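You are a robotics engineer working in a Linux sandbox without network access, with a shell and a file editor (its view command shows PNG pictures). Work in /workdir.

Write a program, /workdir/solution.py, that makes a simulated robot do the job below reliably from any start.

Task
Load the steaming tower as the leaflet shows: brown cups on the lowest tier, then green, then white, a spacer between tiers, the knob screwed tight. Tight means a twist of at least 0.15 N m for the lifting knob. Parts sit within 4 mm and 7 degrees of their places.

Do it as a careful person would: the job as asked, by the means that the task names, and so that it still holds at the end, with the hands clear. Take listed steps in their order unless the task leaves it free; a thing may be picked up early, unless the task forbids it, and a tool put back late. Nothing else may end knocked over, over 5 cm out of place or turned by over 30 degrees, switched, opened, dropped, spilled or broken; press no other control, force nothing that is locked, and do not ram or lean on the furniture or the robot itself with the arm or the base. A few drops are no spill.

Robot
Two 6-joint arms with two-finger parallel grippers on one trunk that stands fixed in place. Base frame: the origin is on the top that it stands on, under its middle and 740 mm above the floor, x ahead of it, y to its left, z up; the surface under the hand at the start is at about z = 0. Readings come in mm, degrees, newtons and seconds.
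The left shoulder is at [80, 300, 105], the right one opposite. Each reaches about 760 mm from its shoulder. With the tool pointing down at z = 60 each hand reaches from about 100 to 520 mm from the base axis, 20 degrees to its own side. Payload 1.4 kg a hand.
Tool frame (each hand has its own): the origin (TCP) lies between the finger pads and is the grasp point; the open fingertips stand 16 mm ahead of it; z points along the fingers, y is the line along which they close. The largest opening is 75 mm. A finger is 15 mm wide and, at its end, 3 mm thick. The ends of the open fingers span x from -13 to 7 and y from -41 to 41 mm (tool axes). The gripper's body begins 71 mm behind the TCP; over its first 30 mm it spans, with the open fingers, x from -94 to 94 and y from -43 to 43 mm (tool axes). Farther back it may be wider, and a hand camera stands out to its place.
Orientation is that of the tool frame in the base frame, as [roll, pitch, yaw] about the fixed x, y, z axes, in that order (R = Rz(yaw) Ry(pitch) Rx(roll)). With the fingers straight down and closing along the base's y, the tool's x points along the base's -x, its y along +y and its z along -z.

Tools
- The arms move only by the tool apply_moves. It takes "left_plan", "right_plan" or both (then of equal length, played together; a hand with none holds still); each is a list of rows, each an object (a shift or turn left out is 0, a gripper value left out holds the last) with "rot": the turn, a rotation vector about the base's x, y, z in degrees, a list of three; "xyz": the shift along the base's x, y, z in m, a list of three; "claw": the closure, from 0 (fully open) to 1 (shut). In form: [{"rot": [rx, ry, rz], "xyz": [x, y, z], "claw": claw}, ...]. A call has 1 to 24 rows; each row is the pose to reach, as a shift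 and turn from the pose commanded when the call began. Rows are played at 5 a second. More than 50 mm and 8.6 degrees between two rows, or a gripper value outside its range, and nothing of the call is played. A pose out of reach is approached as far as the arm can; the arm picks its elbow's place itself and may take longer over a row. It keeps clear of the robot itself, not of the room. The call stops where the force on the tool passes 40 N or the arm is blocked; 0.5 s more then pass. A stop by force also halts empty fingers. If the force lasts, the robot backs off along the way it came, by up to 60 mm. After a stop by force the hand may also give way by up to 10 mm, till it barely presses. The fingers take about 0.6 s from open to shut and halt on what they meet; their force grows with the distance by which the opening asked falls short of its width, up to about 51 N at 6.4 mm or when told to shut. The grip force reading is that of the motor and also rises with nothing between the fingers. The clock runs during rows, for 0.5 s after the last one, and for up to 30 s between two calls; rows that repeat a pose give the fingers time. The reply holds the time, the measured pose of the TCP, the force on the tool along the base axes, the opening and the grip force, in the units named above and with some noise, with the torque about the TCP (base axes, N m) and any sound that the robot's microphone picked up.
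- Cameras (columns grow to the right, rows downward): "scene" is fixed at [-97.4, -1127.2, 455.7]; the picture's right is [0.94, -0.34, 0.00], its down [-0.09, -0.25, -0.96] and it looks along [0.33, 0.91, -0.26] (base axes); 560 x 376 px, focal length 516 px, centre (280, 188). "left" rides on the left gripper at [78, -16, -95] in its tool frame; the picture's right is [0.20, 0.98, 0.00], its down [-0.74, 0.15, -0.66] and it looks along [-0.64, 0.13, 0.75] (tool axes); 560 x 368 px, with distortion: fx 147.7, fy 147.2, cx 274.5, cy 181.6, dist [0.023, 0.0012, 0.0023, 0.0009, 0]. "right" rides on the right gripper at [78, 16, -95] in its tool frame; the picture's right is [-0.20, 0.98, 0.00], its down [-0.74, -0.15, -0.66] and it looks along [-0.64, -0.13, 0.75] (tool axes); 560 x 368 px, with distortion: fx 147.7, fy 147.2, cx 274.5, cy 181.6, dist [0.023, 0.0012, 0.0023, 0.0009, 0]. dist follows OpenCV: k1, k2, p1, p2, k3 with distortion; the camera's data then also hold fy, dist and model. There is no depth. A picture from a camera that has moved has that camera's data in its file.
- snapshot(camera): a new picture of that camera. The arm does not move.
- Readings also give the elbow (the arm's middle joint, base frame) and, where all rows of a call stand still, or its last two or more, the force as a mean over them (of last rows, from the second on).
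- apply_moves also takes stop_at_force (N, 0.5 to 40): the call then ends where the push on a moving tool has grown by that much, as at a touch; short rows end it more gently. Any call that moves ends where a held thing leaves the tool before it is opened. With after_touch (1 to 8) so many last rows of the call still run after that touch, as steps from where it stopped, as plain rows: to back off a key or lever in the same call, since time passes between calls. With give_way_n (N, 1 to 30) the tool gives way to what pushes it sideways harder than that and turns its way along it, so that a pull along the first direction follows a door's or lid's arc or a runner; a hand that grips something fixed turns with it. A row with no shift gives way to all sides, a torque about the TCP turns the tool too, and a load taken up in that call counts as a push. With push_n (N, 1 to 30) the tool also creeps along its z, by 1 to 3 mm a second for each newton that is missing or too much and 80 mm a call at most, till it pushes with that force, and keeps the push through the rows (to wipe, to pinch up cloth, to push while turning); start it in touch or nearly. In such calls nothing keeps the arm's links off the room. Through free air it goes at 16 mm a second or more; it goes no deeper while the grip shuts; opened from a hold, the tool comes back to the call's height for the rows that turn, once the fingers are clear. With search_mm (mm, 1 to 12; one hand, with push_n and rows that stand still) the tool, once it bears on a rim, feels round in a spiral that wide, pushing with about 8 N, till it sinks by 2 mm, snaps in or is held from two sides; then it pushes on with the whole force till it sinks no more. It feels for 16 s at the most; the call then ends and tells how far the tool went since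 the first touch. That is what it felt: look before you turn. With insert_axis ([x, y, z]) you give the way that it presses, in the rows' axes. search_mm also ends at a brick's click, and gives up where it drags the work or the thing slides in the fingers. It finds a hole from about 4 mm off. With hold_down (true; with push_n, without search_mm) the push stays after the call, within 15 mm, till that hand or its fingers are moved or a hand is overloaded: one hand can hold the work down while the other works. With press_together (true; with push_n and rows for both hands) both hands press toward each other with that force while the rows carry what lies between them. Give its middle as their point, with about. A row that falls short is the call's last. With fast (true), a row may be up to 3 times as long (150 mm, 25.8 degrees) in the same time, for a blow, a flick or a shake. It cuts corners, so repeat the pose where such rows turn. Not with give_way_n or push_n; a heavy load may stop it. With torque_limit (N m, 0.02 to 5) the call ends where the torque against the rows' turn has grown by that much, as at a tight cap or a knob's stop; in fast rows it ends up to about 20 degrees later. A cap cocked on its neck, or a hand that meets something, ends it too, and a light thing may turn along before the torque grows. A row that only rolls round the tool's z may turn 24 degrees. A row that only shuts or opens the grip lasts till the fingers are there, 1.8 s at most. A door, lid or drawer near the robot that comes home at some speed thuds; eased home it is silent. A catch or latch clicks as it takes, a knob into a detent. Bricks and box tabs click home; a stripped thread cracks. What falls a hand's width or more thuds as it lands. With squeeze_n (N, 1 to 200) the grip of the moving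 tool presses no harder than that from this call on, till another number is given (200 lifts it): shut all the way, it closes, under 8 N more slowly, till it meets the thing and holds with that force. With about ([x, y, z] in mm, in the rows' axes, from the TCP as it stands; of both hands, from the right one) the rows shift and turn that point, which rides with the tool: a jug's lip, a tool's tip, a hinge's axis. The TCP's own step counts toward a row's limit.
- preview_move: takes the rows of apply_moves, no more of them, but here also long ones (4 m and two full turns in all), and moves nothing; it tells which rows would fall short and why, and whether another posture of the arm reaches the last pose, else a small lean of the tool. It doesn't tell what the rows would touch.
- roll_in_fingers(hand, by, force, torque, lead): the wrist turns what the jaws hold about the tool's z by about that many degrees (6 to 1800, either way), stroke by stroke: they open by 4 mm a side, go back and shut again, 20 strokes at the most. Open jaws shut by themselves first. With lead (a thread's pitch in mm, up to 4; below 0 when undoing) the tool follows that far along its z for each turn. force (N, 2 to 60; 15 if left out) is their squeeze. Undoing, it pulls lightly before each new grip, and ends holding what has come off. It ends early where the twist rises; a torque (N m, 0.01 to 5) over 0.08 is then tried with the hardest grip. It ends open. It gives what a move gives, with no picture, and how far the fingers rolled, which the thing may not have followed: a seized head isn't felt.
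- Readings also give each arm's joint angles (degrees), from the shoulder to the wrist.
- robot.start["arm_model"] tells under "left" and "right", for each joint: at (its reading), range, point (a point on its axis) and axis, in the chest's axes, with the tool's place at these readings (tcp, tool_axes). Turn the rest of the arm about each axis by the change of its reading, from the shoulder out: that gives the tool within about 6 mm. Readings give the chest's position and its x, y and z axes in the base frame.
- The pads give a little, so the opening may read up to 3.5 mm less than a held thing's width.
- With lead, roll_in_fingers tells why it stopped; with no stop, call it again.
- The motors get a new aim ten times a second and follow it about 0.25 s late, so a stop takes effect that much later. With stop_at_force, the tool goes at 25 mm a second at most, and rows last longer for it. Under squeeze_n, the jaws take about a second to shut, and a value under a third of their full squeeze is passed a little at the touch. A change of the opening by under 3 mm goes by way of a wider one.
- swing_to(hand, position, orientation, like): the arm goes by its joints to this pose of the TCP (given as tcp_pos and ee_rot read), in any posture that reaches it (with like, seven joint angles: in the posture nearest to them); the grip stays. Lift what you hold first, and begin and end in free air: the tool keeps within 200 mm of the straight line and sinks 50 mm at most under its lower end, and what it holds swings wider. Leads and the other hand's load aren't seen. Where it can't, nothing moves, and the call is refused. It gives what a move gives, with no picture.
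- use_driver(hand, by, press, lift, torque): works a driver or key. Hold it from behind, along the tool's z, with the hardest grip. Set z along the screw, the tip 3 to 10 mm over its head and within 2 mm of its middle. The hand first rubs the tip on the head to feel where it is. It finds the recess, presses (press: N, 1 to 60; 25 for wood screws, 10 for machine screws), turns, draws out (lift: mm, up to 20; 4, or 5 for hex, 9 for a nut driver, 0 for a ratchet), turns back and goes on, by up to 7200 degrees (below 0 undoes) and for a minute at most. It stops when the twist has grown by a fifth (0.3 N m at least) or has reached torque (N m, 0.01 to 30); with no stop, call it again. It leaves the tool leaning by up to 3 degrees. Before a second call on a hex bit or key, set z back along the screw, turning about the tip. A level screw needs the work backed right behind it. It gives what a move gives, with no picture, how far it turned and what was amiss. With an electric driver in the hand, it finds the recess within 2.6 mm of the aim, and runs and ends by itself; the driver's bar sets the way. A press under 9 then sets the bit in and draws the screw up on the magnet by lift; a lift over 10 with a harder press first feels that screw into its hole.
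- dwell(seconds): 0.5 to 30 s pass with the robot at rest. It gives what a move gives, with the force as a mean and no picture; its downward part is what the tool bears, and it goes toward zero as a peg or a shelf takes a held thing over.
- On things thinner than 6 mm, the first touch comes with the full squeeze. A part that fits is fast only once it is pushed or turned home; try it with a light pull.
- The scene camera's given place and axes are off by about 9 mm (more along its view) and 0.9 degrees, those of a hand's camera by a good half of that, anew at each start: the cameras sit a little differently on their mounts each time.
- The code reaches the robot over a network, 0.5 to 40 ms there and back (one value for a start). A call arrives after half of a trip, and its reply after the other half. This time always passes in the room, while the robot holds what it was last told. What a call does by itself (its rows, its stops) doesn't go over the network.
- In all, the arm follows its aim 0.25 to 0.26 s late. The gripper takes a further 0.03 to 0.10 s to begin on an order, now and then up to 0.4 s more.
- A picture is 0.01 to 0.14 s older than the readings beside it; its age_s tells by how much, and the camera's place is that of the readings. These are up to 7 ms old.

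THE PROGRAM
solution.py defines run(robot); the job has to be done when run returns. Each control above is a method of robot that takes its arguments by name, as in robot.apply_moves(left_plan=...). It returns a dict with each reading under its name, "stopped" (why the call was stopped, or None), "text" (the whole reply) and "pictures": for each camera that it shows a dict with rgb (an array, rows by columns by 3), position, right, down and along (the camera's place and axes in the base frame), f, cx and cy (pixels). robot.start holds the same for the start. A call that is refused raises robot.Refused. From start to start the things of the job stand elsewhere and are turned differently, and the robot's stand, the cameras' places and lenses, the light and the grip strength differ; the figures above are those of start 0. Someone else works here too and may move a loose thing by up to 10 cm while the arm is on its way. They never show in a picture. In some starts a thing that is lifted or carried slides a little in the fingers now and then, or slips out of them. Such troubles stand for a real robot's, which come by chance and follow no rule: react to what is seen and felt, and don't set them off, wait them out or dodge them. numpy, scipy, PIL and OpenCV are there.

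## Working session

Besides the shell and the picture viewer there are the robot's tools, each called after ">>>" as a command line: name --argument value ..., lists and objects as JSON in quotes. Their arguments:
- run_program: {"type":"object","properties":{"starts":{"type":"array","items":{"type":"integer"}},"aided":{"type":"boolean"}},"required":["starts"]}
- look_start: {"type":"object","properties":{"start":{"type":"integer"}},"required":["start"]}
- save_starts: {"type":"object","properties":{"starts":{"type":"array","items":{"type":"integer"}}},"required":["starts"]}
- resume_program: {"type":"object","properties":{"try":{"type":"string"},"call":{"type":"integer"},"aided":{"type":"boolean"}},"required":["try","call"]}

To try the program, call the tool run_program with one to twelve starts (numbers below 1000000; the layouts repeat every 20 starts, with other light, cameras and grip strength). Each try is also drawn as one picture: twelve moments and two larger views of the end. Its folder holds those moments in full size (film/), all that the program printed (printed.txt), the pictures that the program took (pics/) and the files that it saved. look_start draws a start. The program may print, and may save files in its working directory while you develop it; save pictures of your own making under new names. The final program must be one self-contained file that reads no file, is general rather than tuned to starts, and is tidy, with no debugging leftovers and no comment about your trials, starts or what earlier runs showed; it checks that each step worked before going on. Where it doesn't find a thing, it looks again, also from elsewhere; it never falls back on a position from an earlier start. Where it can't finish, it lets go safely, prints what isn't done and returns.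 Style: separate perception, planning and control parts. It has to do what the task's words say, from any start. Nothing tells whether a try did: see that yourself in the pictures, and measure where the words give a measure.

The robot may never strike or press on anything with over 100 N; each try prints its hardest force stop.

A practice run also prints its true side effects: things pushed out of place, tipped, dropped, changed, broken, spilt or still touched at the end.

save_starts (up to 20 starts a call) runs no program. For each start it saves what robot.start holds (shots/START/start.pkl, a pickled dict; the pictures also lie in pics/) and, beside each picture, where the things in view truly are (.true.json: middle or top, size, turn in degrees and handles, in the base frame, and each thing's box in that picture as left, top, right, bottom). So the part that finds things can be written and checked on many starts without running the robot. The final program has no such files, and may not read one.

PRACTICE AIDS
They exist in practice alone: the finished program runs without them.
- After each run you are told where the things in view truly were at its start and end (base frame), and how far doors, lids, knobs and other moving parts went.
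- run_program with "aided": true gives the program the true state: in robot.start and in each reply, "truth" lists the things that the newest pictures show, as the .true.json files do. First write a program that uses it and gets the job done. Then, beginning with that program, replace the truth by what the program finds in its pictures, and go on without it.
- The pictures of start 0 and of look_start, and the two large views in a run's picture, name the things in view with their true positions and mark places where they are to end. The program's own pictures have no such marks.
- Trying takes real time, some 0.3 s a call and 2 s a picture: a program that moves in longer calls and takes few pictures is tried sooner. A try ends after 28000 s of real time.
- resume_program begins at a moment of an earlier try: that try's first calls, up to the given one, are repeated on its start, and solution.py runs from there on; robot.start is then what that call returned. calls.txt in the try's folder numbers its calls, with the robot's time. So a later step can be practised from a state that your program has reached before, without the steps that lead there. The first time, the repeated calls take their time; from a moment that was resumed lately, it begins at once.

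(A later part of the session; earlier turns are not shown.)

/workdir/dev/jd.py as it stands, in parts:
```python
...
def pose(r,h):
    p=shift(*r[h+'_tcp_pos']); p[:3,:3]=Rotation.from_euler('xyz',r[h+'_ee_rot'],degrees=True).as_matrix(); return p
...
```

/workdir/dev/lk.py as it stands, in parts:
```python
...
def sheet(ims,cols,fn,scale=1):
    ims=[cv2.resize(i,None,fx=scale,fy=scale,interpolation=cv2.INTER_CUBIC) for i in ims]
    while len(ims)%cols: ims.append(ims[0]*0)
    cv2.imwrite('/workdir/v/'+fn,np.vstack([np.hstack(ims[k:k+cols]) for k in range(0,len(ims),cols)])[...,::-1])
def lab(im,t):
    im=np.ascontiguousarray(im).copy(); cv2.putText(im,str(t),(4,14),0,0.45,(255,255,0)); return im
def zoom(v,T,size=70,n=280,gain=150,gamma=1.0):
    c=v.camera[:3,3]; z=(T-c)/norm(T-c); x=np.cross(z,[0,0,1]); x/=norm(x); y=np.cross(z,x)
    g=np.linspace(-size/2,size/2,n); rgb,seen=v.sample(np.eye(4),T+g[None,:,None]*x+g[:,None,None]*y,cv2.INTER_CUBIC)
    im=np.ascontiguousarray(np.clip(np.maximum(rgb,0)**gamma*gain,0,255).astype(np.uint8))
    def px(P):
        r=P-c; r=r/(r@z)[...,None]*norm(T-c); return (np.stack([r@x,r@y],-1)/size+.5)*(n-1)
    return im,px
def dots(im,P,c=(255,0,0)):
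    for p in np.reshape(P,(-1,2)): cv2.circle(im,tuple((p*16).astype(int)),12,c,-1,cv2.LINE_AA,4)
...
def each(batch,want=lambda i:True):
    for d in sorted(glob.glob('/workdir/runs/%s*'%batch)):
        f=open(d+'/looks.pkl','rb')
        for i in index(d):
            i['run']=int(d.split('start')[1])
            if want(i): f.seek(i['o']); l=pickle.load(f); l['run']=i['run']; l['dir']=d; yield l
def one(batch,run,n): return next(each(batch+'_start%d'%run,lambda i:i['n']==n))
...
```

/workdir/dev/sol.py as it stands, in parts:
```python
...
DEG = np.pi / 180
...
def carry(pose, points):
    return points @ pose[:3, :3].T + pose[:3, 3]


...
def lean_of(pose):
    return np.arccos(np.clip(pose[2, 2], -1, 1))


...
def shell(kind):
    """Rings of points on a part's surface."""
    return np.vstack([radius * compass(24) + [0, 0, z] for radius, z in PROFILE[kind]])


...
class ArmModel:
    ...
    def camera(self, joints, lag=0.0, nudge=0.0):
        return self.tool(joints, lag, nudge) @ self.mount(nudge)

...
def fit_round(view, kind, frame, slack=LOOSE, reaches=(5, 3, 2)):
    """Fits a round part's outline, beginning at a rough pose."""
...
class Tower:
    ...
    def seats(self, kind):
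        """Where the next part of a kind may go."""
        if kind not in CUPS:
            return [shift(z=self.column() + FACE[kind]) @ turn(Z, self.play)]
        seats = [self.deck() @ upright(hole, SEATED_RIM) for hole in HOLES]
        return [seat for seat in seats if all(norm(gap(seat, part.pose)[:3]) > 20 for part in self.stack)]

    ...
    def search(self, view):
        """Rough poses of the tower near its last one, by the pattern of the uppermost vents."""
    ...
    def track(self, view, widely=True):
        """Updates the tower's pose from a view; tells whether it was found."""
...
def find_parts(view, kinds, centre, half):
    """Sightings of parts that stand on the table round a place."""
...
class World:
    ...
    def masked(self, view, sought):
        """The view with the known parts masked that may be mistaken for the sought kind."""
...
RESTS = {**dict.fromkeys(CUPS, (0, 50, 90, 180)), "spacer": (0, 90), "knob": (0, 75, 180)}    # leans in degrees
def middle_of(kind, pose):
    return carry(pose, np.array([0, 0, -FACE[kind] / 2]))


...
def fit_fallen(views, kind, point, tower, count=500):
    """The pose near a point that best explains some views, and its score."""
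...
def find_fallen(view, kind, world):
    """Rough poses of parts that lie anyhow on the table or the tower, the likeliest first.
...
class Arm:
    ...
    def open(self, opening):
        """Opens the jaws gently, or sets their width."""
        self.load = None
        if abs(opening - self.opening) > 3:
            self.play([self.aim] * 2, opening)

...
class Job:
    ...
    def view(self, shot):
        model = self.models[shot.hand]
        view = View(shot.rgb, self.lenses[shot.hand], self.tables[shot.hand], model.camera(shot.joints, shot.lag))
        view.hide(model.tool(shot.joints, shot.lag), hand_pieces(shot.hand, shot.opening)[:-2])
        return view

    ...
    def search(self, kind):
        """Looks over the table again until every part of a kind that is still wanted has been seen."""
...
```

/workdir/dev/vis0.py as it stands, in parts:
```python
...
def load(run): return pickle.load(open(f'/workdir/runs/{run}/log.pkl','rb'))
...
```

View /workdir/v/lk.png

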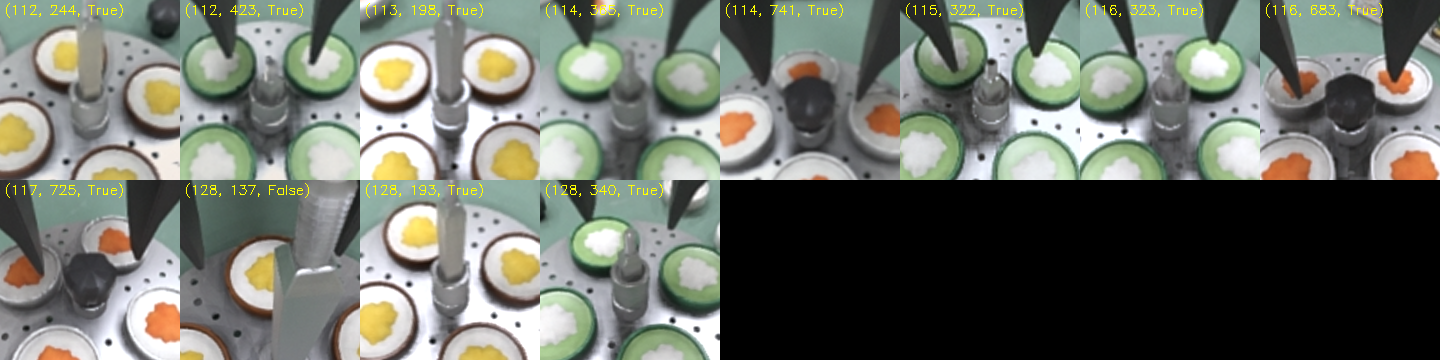

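```bash
cd /workdir/runs; grep -B3 -A1 "STOPPED" 01[234]*/log.txt | cut -c1-170 | head -70
```

```text
013_start100/log.txt-[119 188]   closed 50.4 23.3
013_start100/log.txt-[120 190]   glide z76.8 miss [ 1.  -0.3 -1.4] [ 0. -0.  0.] F [-0.2  0.3 -2.1] w 50.4
013_start100/log.txt-[121 190]   hold [ 0.4 -0.1  5.8] d [ 0.  -0.1 -0. ] [-0.7  1.4  0. ] w 50.4
013_start100/log.txt:[122 192] STOPPED stopped in row 7 (right hand): the held thing left the tool; the commanded pose is now the measured one [('left_torque', [0.03, -0.
013_start100/log.txt-[122 192] HITCH in travel stopped in row 7 (right hand): the held thing left the tool; the commanded pose is now the measured one
--
013_start101/log.txt-[500 708]   nod -15.0 moved [  1.2   0.3 -12.7] F [-2.2 -0.6 -0.3]
013_start101/log.txt-[501 708]   hold [-1.7  0.1 -1.6] d [0.  0.7 0. ] [ 0. -0.  0.] w 28.6
013_start101/log.txt-[501 708]   track 26 [-0.1  0.2 -0. ]
013_start101/log.txt:[502 709] STOPPED stopped in row 3 (right hand): the torque grew by the amount asked; the commanded pose is now the measured one [('left_torque', [0.
013_start101/log.txt-[503 710]   wind True of 25 did 2 z 151.4 F [ 0.5 -0.5  0.6] T 0.07 lag6 1.2 [('tower ', -3.2, -4.4, 66.0, -91.0, 0)]
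013_start101/log.txt-[505 711]   track 30 [0.  0.2 0. ]
013_start101/log.txt-[507 716]   closed 29.1 25.7
013_start101/log.txt:[508 717] STOPPED stopped in row 4 (right hand): the torque grew by the amount asked; the commanded pose is now the measured one [('left_torque', [0.
013_start101/log.txt-[509 718]   wind True of 35 did 1 z 152.5 F [ 0.2  0.1 -0.2] T 0.0 lag6 0.0 [('tower ', -2.9, -3.5, 66.0, -91.0, 0)]
--
013_start102/log.txt-[449 664]   nod -15.4 moved [  1.6   1.3 -12.3] F [-0.8 -1.8  3.2]
013_start102/log.txt-[450 664]   hold [-2.5  0.5 -1.9] d [-0.5  0.3  0. ] [ 0. -0.  0.] w 28.9
013_start102/log.txt-[450 664]   track 26 [-0.8 -0.2  0.2]
013_start102/log.txt:[451 668] STOPPED stopped in row 10 (right hand): the torque grew by the amount asked; the commanded pose is now the measured one [('left_torque', [0
013_start102/log.txt-[452 668]   wind True of 110 did 53 z 152.1 F [0.2 1.9 0.1] T 0.0 lag6 -0.0 [('tower ', 2.5, 2.5, 66.0, 96.0, 0)]
--
013_start102/log.txt-[530 903]   wind False of 220 did 216 z 147.7 F [1.5 0.5 5.6] T 0.41 lag6 3.6 [('tower ', 5.6, 3.0, 66.0, 96.0, 0)]
013_start102/log.txt-[532 904]   track 22 [-4.3 -1.  30.8]
013_start102/log.txt-[535 916]   closed 28.5 26.9
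013_start102/log.txt:[536 917] STOPPED stopped in row 3 (right hand): the torque grew by the amount asked; the commanded pose is now the measured one [('left_torque', [0.
013_start102/log.txt-[537 918]   wind True of 220 did 2 z 148.0 F [-0.2  0.   0.1] T 0.08 lag6 0.5 [('tower ', 0.3, 2.4, 66.0, 37.0, 0)]
--
013_start103/log.txt-[87 142]   closed 51.0 21.9
013_start103/log.txt-[88 144]   glide z76.8 miss [ 0.  -0.4 -0.8] [-0.  -0.1  0. ] F [-0.4  0.  -2.5] w 51.0
013_start103/log.txt-[89 144]   hold [-1.7 -0.   5.7] d [-0.  -0.  -0.1] [-0.1  1.2 -0. ] w 51.0
013_start103/log.txt:[90 146] STOPPED stopped in row 9 (right hand): the held thing left the tool; the commanded pose is now the measured one [('left_torque', [0.02, -0.0
013_start103/log.txt-[90 146] SOUND heard: thud
--
013_start105/log.txt-[503 738]   nod -14.2 moved [  1.2  -0.5 -13.1] F [-0.4  2.   1. ]
013_start105/log.txt-[504 738]   hold [-2.   0.1 -1.9] d [-0.2 -0.2 -0. ] [-0. -0. -0.] w 29.4
013_start105/log.txt-[504 738]   track 25 [-0.4 -0.2 -0. ]
013_start105/log.txt:[505 742] STOPPED stopped in row 10 (left hand): the torque grew by the amount asked; the commanded pose is now the measured one [('left_torque', [0.
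013_start105/log.txt-[506 742]   wind True of 105 did 58 z 150.1 F [ 1.3 -1.5  0.6] T -0.01 lag6 0.1 [('tower ', -0.4, -2.0, 66.0, -87.0, 0), ('liftin', -0.4, -2.0, 139.0
--
013_start105/log.txt-[555 898]   wind False of 220 did 219 z 146.0 F [ 0.4 -0.8  2.8] T 0.08 lag6 1.2 [('tower ', -1.4, -1.6, 66.0, -88.0, 0), ('liftin', -1.4, -1.6, 136.
013_start105/log.txt-[557 899]   track 26 [0.2 0.4 0. ]
013_start105/log.txt-[560 910]   closed 28.9 30.7
013_start105/log.txt:[561 912] STOPPED stopped in row 6 (left hand): the torque grew by the amount asked; the commanded pose is now the measured one [('left_torque', [-0.
013_start105/log.txt-[562 912]   wind True of 220 did 20 z 147.3 F [-1.4 -0.5 -0.4] T 0.08 lag6 0.8 [('tower ', 0.1, 0.5, 66.0, -88.0, 0), ('liftin', 0.1, 0.5, 135.0, 26.
--
013_start105/log.txt-[589 991]   wind False of 220 did 220 z 146.9 F [ 0.9 -1.   3.6] T 0.06 lag6 1.1 [('tower ', -0.1, -0.4, 66.0, -88.0, 0), ('liftin', -0.1, -0.4, 134.
013_start105/log.txt-[591 992]   track 26 [0.4 0.2 0.1]
013_start105/log.txt-[594 1003]   closed 28.0 30.9
013_start105/log.txt:[595 1009] STOPPED stopped in row 17 (left hand): the torque grew by the amount asked; the commanded pose is now the measured one [('left_torque', [0
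013_start105/log.txt-[596 1009]   wind True of 220 did 103 z 146.7 F [ 0.1 -1.3 -0.1] T 0.02 lag6 -0.0 [('tower ', 2.5, -2.3, 66.0, -88.0, 0), ('liftin', 2.5, -2.3, 133.0
013_start105/log.txt-[598 1010]   track 18 [ -3.2   1.6 -20. ]
013_start105/log.txt-[600 1015]   closed 28.7 30.6
013_start105/log.txt:[601 1016] STOPPED stopped in row 5 (left hand): the torque grew by the amount asked; the commanded pose is now the measured one [('left_torque', [0.
013_start105/log.txt-[602 1017]   wind True of 35 did 0 z 146.3 F [ 0.8 -0.9 -0.5] T -0.02 lag6 -0.1 [('tower ', 1.3, -0.2, 66.0, -107.0, 0), ('liftin', 1.3, -0.2, 133.0,
--
013_start106/log.txt-[489 739]   nod -15.4 moved [  2.7  -3.6 -13.2] F [0.5 3.  2.4]
013_start106/log.txt-[490 739]   hold [-4.8  0.2 -0.1] d [0. 0. 0.] [-0. -0.  0.] w 29.0
013_start106/log.txt-[490 739]   track 18 [ 0.2 -0.5 -0. ]
013_start106/log.txt:[491 744] STOPPED stopped in row 14 (left hand): the torque grew by the amount asked; the commanded pose is now the measured one [('left_torque', [-0
013_start106/log.txt-[492 745]   wind True of 110 did 86 z 151.0 F [-1.6  0.6  0.3] T 0.0 lag6 0.2 [('tower ', -1.4, -2.8, 66.0, 88.0, 0)]
--
013_start106/log.txt-[527 849]   wind False of 215 did 214 z 148.7 F [-0.3 -0.4  4.5] T 0.09 lag6 1.4 [('tower ', -1.7, -1.2, 66.0, 88.0, 0)]
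013_start106/log.txt-[529 850]   track 26 [0.2 0.1 0. ]
013_start106/log.txt-[532 861]   closed 28.5 31.5
013_start106/log.txt:[533 866] STOPPED stopped in row 11 (left hand): the torque grew by the amount asked; the commanded pose is now the measured one [('left_torque', [-0
013_start106/log.txt-[534 867]   wind True of 220 did 61 z 148.8 F [-0.8  1.   0. ] T 0.02 lag6 0.2 [('tower ', 0.4, -0.1, 66.0, 88.0, 0)]
--
013_start106/log.txt-[577 994]   track 24 [-0.   0.3 -0.1]
013_start106/log.txt-[580 1004]   glide z148.0 miss [ 0.2 -0.5 -0.2] [0.2 0.1 0.2] F [1.3 0.  0.3] w 47.8
```

```bash
cd /workdir/dev; cat > t16.py <<'E'
from lk import *
ims=[]
for l in each('014',lambda i:i['tag']=='place' and i['stack'] in (4,5,10,11) and i['run'] in (112,114,115,116,117,118,120,123)):
    j=l['job']; v=j.view(l['shot']); t=j.world.tower; ok=t.track(v); n=len(t.stack)
    seat=t.pose@(t.stack[-1].pose if n in (5,11) else t.seats('spacer')[0])
    f=fit_round(v,'spacer',seat,(1,1,1,0,0,0),(3,2))
    im,px=zoom(v,seat[:3,3]-[0,0,10],80,170); ims.append(lab(im,'%d %d %.2f'%(l['run'],n,f.share if f else 0)))
sheet(ims[:32],8,'lk.png')
E
python t16.py
```

```text
(no output)
```

View /workdir/v/lk.png

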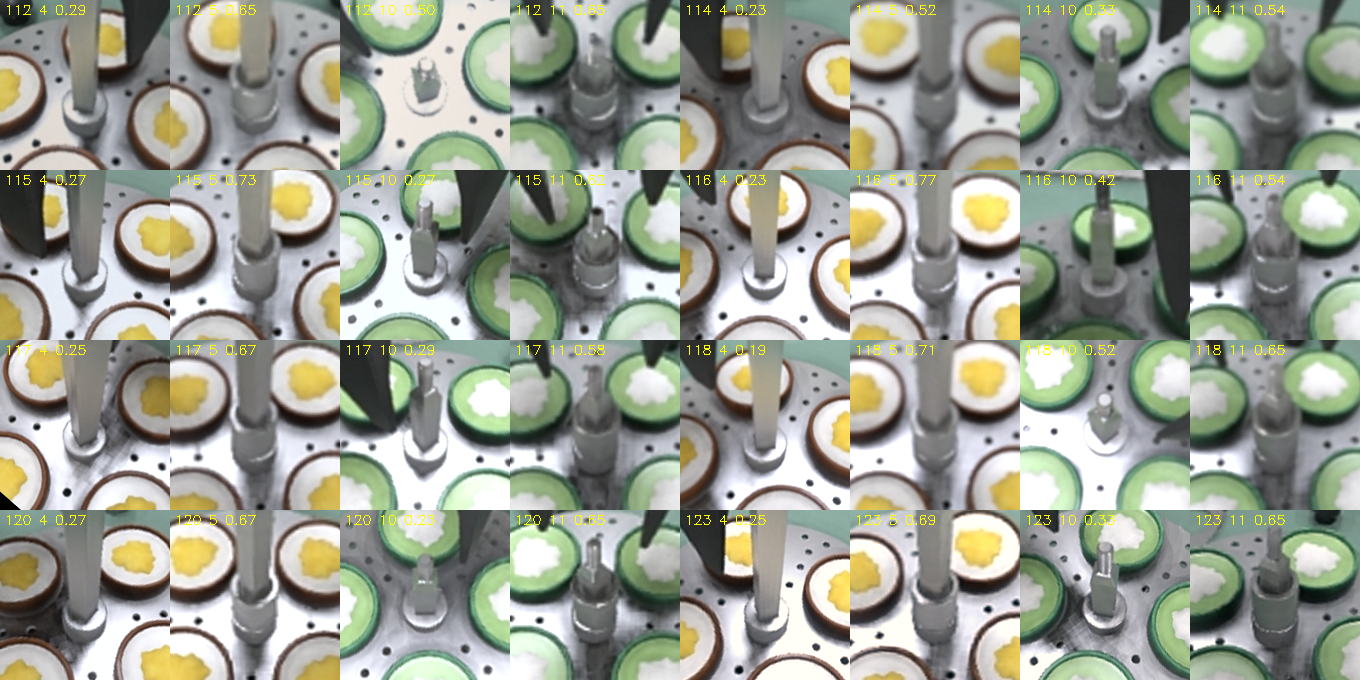

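```bash
cd /workdir/runs; grep -h "DROP knob\|DROP spacer" 015*/log.txt | cut -c1-170; grep -B3 "STOPPED" 014*/log.txt | cut -c1-130; for d in 014*; do echo $d $(grep " wind " $d/log.txt | awk '{s+=$8} END{print s, NR}') $(grep -A1 "wind True" $d/log.txt | tail -1); done
```

```text
[142 233] DROP spacer [376.7 -55.2 121.9] ([368.0, -14.0, 10.0], 90)
[230 374] DROP spacer [235.6 120.1 139.2] ([330.0, 54.0, 10.0], 90)
[150 246] DROP knob [480.8  68.9  88.6] None
[168 281] DROP spacer [135.   11.4 148.3] ([78.0, -44.0, 10.0], 90)
[265 437] DROP spacer [247.7 172.9 112.5] ([327.0, 229.0, 10.0], 90)
[172 269] DROP knob [450.7 140.  119.4] None
[190 297] DROP spacer [300.9 311.  154.1] ([82.0, 318.0, 10.0], 90)
[258 404] DROP spacer [219.4 258.6 153.9] ([130.0, 235.0, 10.0], 90)
[159 269] DROP knob [488.9  86.2 127.3] None
[179 299] DROP spacer [260.4 179.1 106.8] ([174.0, 128.0, 10.0], 90)
[141 227] DROP spacer [232.8 185.2 128. ] ([415.0, 104.0, 13.0], 180)
[237 380] DROP spacer [145.5 118.3 114.4] ([203.0, -41.0, 10.0], 90)
[300 486] DROP knob [440.1 120.2 109.9] None
[159 244] DROP knob [483.8 -86.9 143.2] None
[177 271] DROP spacer [247.7 -34.8 132.2] ([201.0, -99.0, 13.0], 0)
[270 414] DROP spacer [305.5 -43.6 111.1] ([251.0, -78.0, 10.0], 90)
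[351 539] DROP knob [484.9 -85.2 134.8] None
014_start113/log.txt-[165 278]   closed 19.5 31.0
014_start113/log.txt-[167 280]   glide z74.4 miss [0.1 0.3 0.6] [-0.1 -0.1  0. ] F [-0.4 -0.2 -1.9] w 19.5
014_start113/log.txt-[168 280]   hold [-2.7 -0.   4.3] d [ 0. -0. -0.] [-0. -0. -0.] w 19.5
014_start113/log.txt:[169 283] STOPPED stopped in row 9 (left hand): the held thing left the tool; the commanded pose is now the m
--
014_start113/log.txt-[254 395]   glide z31.2 miss [ 0.6 -1.7  0.6] [-0.7 -0.2  0.1] F [1.4 0.7 0.1] w 70.2
014_start113/log.txt-[256 396]   glide z31.2 miss [ 1.  -0.   0.6] [-0.3 -0.7  0.2] F [-0.4 -0.1  0.8] w 70.2
014_start113/log.txt-[257 398]   closed 51.0 10.3
014_start113/log.txt:[259 401] STOPPED stopped in row 7 (right hand): the held thing left the tool; the commanded pose is now the 
--
014_start113/log.txt-[270 414]   glide z31.5 miss [ 1.4 -1.  -0.1] [ 0.5 -0.7 -0.4] F [ 2.2  0.1 -0.2] w 70.2
014_start113/log.txt-[271 415]   glide z31.5 miss [ 1.  -0.5 -0.1] [ 0.6 -0.6 -0.3] F [2.2 0.4 0.1] w 70.2
014_start113/log.txt-[272 418]   closed 50.9 9.3
014_start113/log.txt:[274 420] STOPPED stopped in row 7 (right hand): the held thing left the tool; the commanded pose is now the 
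--
014_start118/log.txt-[498 724]   glide z160.7 miss [ 0.2  0.8 -0.5] [0.2 0.2 0. ] F [ 2.8 -3.9  1.8] w 28.7
014_start118/log.txt-[499 725]   nod -14.2 moved [ 0.5 -1.2 -6.6] F [-2.2  2.4  2.9]
014_start118/log.txt-[500 726]   nod -8.0 moved [-0.4 -0.4 -0. ] F [-1.9  2.5  2.7]
014_start118/log.txt:[501 728] STOPPED stopped in row 2 (left hand): it sank and bears again, or is held from two sides; the comma
014_start112 0
014_start113 0
014_start114 2194 16 [739 1172] track 18 [ 0.2 -0.2 -0.8]
014_start115 0
014_start116 2211 13 [681 1045] track 24 [-0.2 0.8 -0.3]
014_start117 2196 12 [723 1076] track 24 [-0.1 -0.8 -0.3]
014_start118 2189 19 [734 1107] track 18 [ 0. -0.2 -0.6]
014_start119 0
014_start120 2198 11 [696 1082] track 26 [ 0.1 0.7 -0.5]
014_start123 2200 19 [717 1071] track 15 [-1.5 -1.4 -2.2]
014_start124 2207 16 [677 1030] track 14 [ 0.3 -0.1 -1. ]
014_start128 2204 11 [703 1085] track 23 [-1.3 1.6 -7.6]
```

```bash
cd /workdir/runs; for d in 014* ; do echo $d $(grep "closed 5\|closed 4" $d/log.txt | awk '{printf "%s ", $5}'); done; sed -n '/^\[24[5-9]/,/^\[285/p' 014_start113/log.txt | cut -c1-140; python3 - <<'E'
import glob,re
for d in sorted(glob.glob('/workdir/runs/01[34]*')):
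    out=[]
    for l in open(d+'/log.txt'):
        m=re.search(r'hold \[(.*?)\] d \[(.*?)\] .* w (.*)',l)
        if m:
            dd=list(map(float,m[2].split()))
            if abs(dd[2])>1.5: out.append((l.split()[0][1:],dd[2],m[3]))
    print(d[-8:],out)
E
```

```text
014_start112 10.9 11.4 9.3 10.0 14.9 11.4 11.7 11.8 10.6 11.0 10.5 8.5 9.7 15.8 11.4 14.5 10.2
014_start113 10.8 10.5 11.3 10.4 11.3 10.3 9.3 10.3 10.9
014_start114 11.0 12.6 9.7 10.9 9.3 12.2 10.6 10.0 10.8 9.5 10.9 10.1 14.4 10.9
014_start115 9.9 10.7 14.4 11.0 10.5 11.4 10.9 11.8
014_start116 11.2 11.0 10.0 10.6 12.7 11.9 10.2 10.3 8.9 14.0 10.5 11.1
014_start117 14.1 10.8 11.0 10.7 10.8 14.1 12.4 9.5 11.8 14.8 11.7 10.0 10.7
014_start118 10.6 9.3 9.9 9.6 11.3 10.3 9.3 9.8 10.7 9.8 10.1 10.4
014_start119 12.1 10.3 10.0 14.1 11.8
014_start120 10.8 9.8 9.8 9.5 10.9 9.1 10.5 9.9 10.4 10.3 10.4 9.3 9.0
014_start123 11.8 11.4 10.5 11.0 11.1 11.6 14.7 12.6 9.8 12.5 14.2 15.3 9.9
014_start124 12.0 11.8 16.7 13.7 16.1 11.7 11.5 12.0 12.9 12.3 12.1 12.6
014_start128 10.4 10.8 8.4 9.8 10.2 9.4 13.1 10.3 10.9 10.8 10.2 9.5 8.9
[245 381]   hold [-1.9 -0.1  4.5] d [-0. -0.  0.] [-0.  0. -0.] w 51.1
[247 384]   glide z112.8 miss [-0.8 -1.2 -1. ] [-0.7 -0.2  0.1] F [-0.5  0.3 -1.1] w 63.8
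[248 384]   track 33 [ 2.1 -0.9 -2.6]
[248 384] PLACED green cup [('bean c', 1.0, 1.5, 20.0, -85.0, 0), ('pandan', -1.0, 0.5, 62.0, 127.0, 1)]
[248 384] PLAN green cup right cost 12 [ 335.4 -180. ] tilt 10 seat [50.  0. 57.] spot None
[251 390]   track 26 [-1.7 -2.1 -0.1]
[252 392]   glide z47.2 miss [ 0.2 -0.3 -0.3] [-0.8 -0.1 -0.2] F [ 0.1 -0.   1.1] w 70.2
[253 394]   glide z31.2 miss [-0.1 -1.  -0.3] [-1.1 -0.2  0. ] F [0.1 0.3 1.1] w 70.2
[254 395]   glide z31.2 miss [ 0.6 -1.7  0.6] [-0.7 -0.2  0.1] F [1.4 0.7 0.1] w 70.2
[256 396]   glide z31.2 miss [ 1.  -0.   0.6] [-0.3 -0.7  0.2] F [-0.4 -0.1  0.8] w 70.2
[257 398]   closed 51.0 10.3
[259 401] STOPPED stopped in row 7 (right hand): the held thing left the tool; the commanded pose is now the measured one [('left_torque', [
[260 401] HITCH in glide stopped in row 7 (right hand): the held thing left the tool; the commanded pose is now the measured one
[260 401] RECOVER
[262 404]   glide z80.0 miss [ 0.8 -0.2  1.6] [ 0.5 -1.2 -0.1] F [ 1.   0.9 -0.3] w 70.2
[263 404]   track 25 [ 2.9 -0.3 -0.3]
[263 404] PLAN green cup right cost 11 [ 345.7 -183.6] tilt 0 seat [-50.   0.  57.] spot None
[265 409]   track 0 [0. 0. 0.]
[266 410]   glide z47.5 miss [ 1.1 -0.5 -0.2] [ 1.3 -0.1 -0.8] F [-0.1  0.6  1.2] w 70.2
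[267 412]   glide z31.5 miss [ 0.9 -2.2 -0.2] [ 0.4 -0.1 -0.6] F [ 0.3 -0.3  1. ] w 70.2
[268 413]   glide z31.5 miss [ 0.4 -1.5 -1. ] [ 0.2 -0.1 -0.4] F [ 0.5 -0.1  0.5] w 70.2
[270 414]   glide z31.5 miss [ 1.4 -1.  -0.1] [ 0.5 -0.7 -0.4] F [ 2.2  0.1 -0.2] w 70.2
[271 415]   glide z31.5 miss [ 1.  -0.5 -0.1] [ 0.6 -0.6 -0.3] F [2.2 0.4 0.1] w 70.2
[272 418]   closed 50.9 9.3
[274 420] STOPPED stopped in row 7 (right hand): the held thing left the tool; the commanded pose is now the measured one [('left_torque', [
[275 421] HITCH in glide stopped in row 7 (right hand): the held thing left the tool; the commanded pose is now the measured one
[275 421] RECOVER
[277 423]   glide z80.0 miss [0.3 0.4 1.2] [ 0.3 -0.9  0.1] F [ 1.6  0.3 -0.3] w 70.0
[278 423]   track 0 [0. 0. 0.]
[278 423] PLAN green cup right cost 17 [ 545.6 -274. ] tilt 0 seat [-50.   0.  57.] spot None
[280 429]   track 0 [0. 0. 0.]
[281 431]   glide z47.5 miss [-1.3 -0.8  2.3] [-0.4 -0.  -0.4] F [0.6 0.1 0.9] w 70.0
[282 432]   glide z31.5 miss [-0.7  0.6  1.2] [ 0.1 -0.1 -0.2] F [ 1.6 -0.   0.5] w 70.0
[283 433]   glide z31.5 miss [-0.3  0.5  0.3] [ 0.1 -0.1 -0.1] F [-1.3  0.1  0.6] w 70.0
[285 436]   closed 51.1 10.3
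start100 []
start101 [('361', 4.0, '51.0'), ('364', 2.4, '51.0'), ('389', 3.0, '50.7'), ('392', 2.0, '50.7'), ('444', 3.3, '50.8'), ('447', 1.9, '50.8'), ('449', 1.7, '50.8')]
start102 [('281', -1.6, '51.1'), ('430', 2.3, '50.9')]
start103 []
start104 []
start105 [('401', -1.9, '50.6'), ('427', 1.9, '50.6'), ('449', -2.0, '51.0')]
start106 [('299', 2.8, '50.3'), ('438', 1.7, '50.8'), ('445', 1.7, '50.8')]
start107 [('308', -2.2, '50.9')]
start108 [('317', -1.7, '51.3')]
start109 [('361', -1.9, '50.9')]
start110 [('70', 1.8, '51.0'), ('196', 3.5, '23.0'), ('340', 1.8, '23.0'), ('384', 3.7, '50.9'), ('386', 3.0, '50.9'), ('428', 3.1, '51.1'), ('452', 2.5, '50.6'), ('455', 1.7, '50.6')]
start111 [('362', 3.7, '51.1'), ('373', 2.4, '51.1'), ('376', -1.7, '51.1'), ('394', 2.7, '51.0'), ('396', 1.9, '51.0'), ('435', 3.4, '51.1'), ('438', 2.5, '51.1')]
start112 []
start113 []
start114 [('193', 3.4, '22.7'), ('212', -1.6, '51.2')]
start115 []
start116 []
start117 []
start118 []
start119 []
start120 [('230', 1.7, '22.8')]
start123 []
start124 []
start128 [('79', 1.8, '51.2'), ('299', 4.4, '51.0'), ('360', 2.8, '23.1'), ('401', 2.1, '50.8')]
```

```bash
cd /workdir/dev; cat > t17.py <<'E'
from lk import *
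ims=[]
for d in sorted(glob.glob('/workdir/runs/015*')):
    for line in open(d+'/log.txt'):
        if 'DROP knob' in line:
            n=int(line[1:].split()[0]); r=int(d.split('start')[1]); l=one('015',r,n); ims.append(lab(l['shot'].rgb,(r,n)))
sheet(ims,3,'lk.png')
E
python t17.py
```

```text
(no output)
```

View /workdir/v/lk.png

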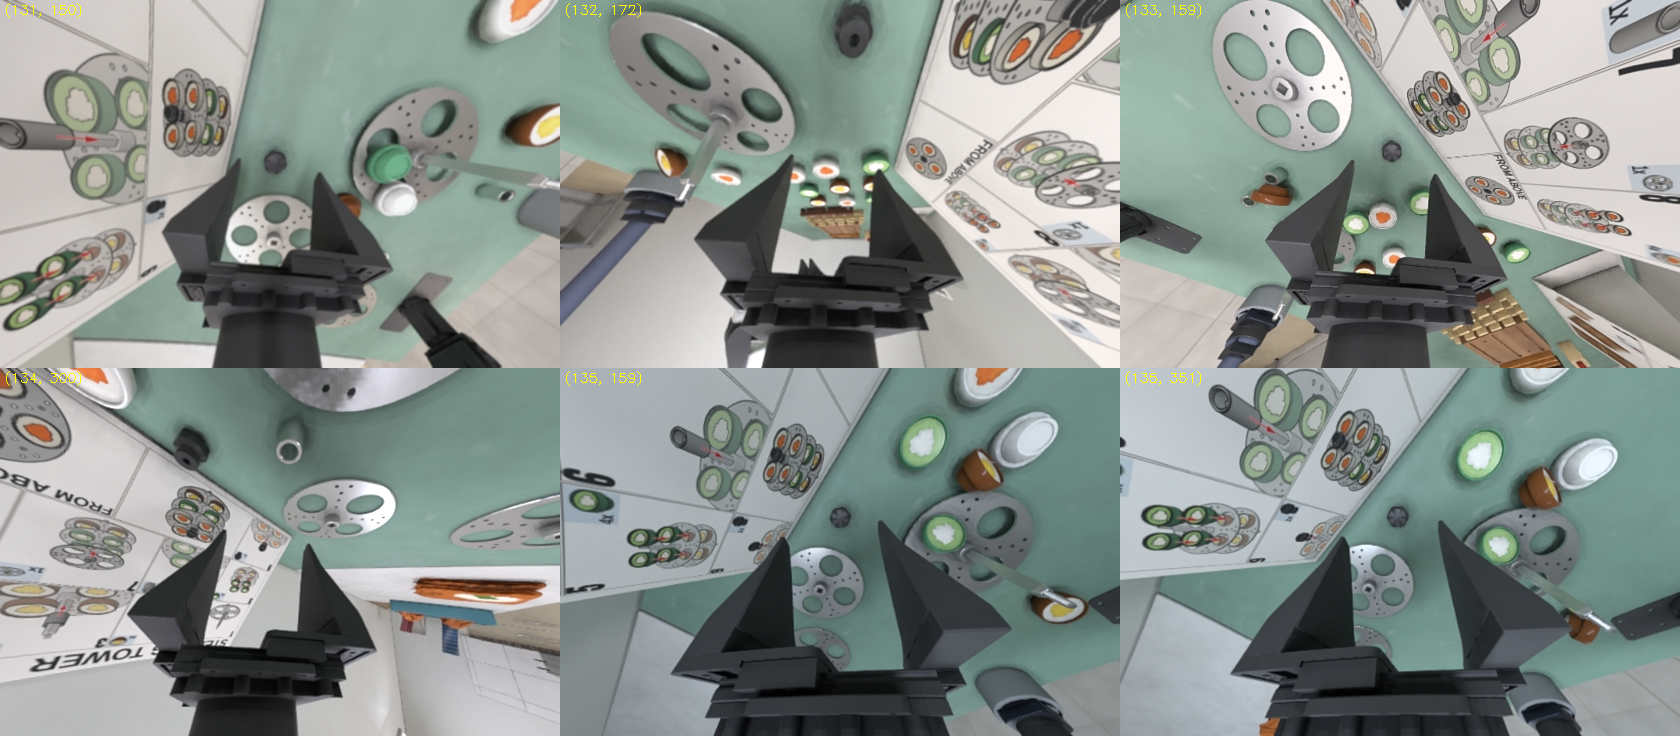

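```bash
cd /workdir/runs; ls 013_start101; grep -ril "crush\|squeezed\|dent" 01[23]*/*.txt 01[23]*/*.json 2>/dev/null | head; cd ../dev; cat > t18.py <<'E'
from lk import *
import sol
ims=[]
for r,n in ((132,172),(134,300),(131,150),(133,159),(135,159)):
    l=one('015',r,n); j=l['job']; w=j.world; w.room=pickle.load(open(l['dir']+'/room.pkl','rb')); v=j.view(l['shot'])
    print(r,[ (p.pose[:3,3]) for p in find_parts(v,['knob'],v.camera[:3,3],330)])
    sol.RESTS['knob']=tuple(range(0,181,10))
    w.candidates=[p for p in w.candidates if p.kind!='knob' and p.votes>1]
    F=find_fallen(w.masked(v,'knob'),'knob',w)
    for p in F:
        print('  ',middle_of('knob',p),lean_of(p)/DEG,fit_fallen([v],'knob',middle_of('knob',p),w.tower)[1])
        im,px=zoom(v,middle_of('knob',p),70,250,gain=230,gamma=.7); dots(im,px(carry(p,shell('knob')[:48]))); dots(im,px(carry(p,shell('knob')[-24:])),(0,0,255)); ims.append(lab(im,r))
sheet(ims,6,'lk.png')
E
python t18.py
```

```text
calls.pkl
calls.txt
film
film.png
idx.pkl
log.txt
looks.pkl
pics
printed.txt
room.pkl
solution.py
132 [array([473.23, 192.44,  28.  ])]
   [472.88 188.82  17.28] 40.00005729577952 0.806920238478247
   [337.09 -18.76  14.37] 70.0000572957795 0.5088426167540506
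   [336.57 -19.16  14.37] 70.0000572957795 0.5055100396293009
134 []
   [500.12  51.38  17.69] 130.00005729577953 0.6320311935294667
131 [array([480.86,  67.59,  28.  ])]
   [480.39  69.55  15.56] 170.00005729577953 0.88043623678561
   [692.72 300.88  17.22] 150.00005729577953 0.5023817710067974
133 [array([489.48,  86.79,  28.  ])]
   [487.73  85.39  15.56] 170.00005729577953 0.8810966262567737
   [488.11  86.68  16.64] 160.00005729577953 0.8827196310300365
135 [array([485.7 , -88.92,  28.  ]), array([485.7 , -88.91,  28.  ])]
   [485.95 -88.95  16.64] 160.00005729577953 0.8325648298826616
   [ 385.62 -246.32   57.21] 91.23681667297872 0.7204602457644022
   [ 359.66 -266.33   17.28] 140.0000572957795 0.4867371880255018
```

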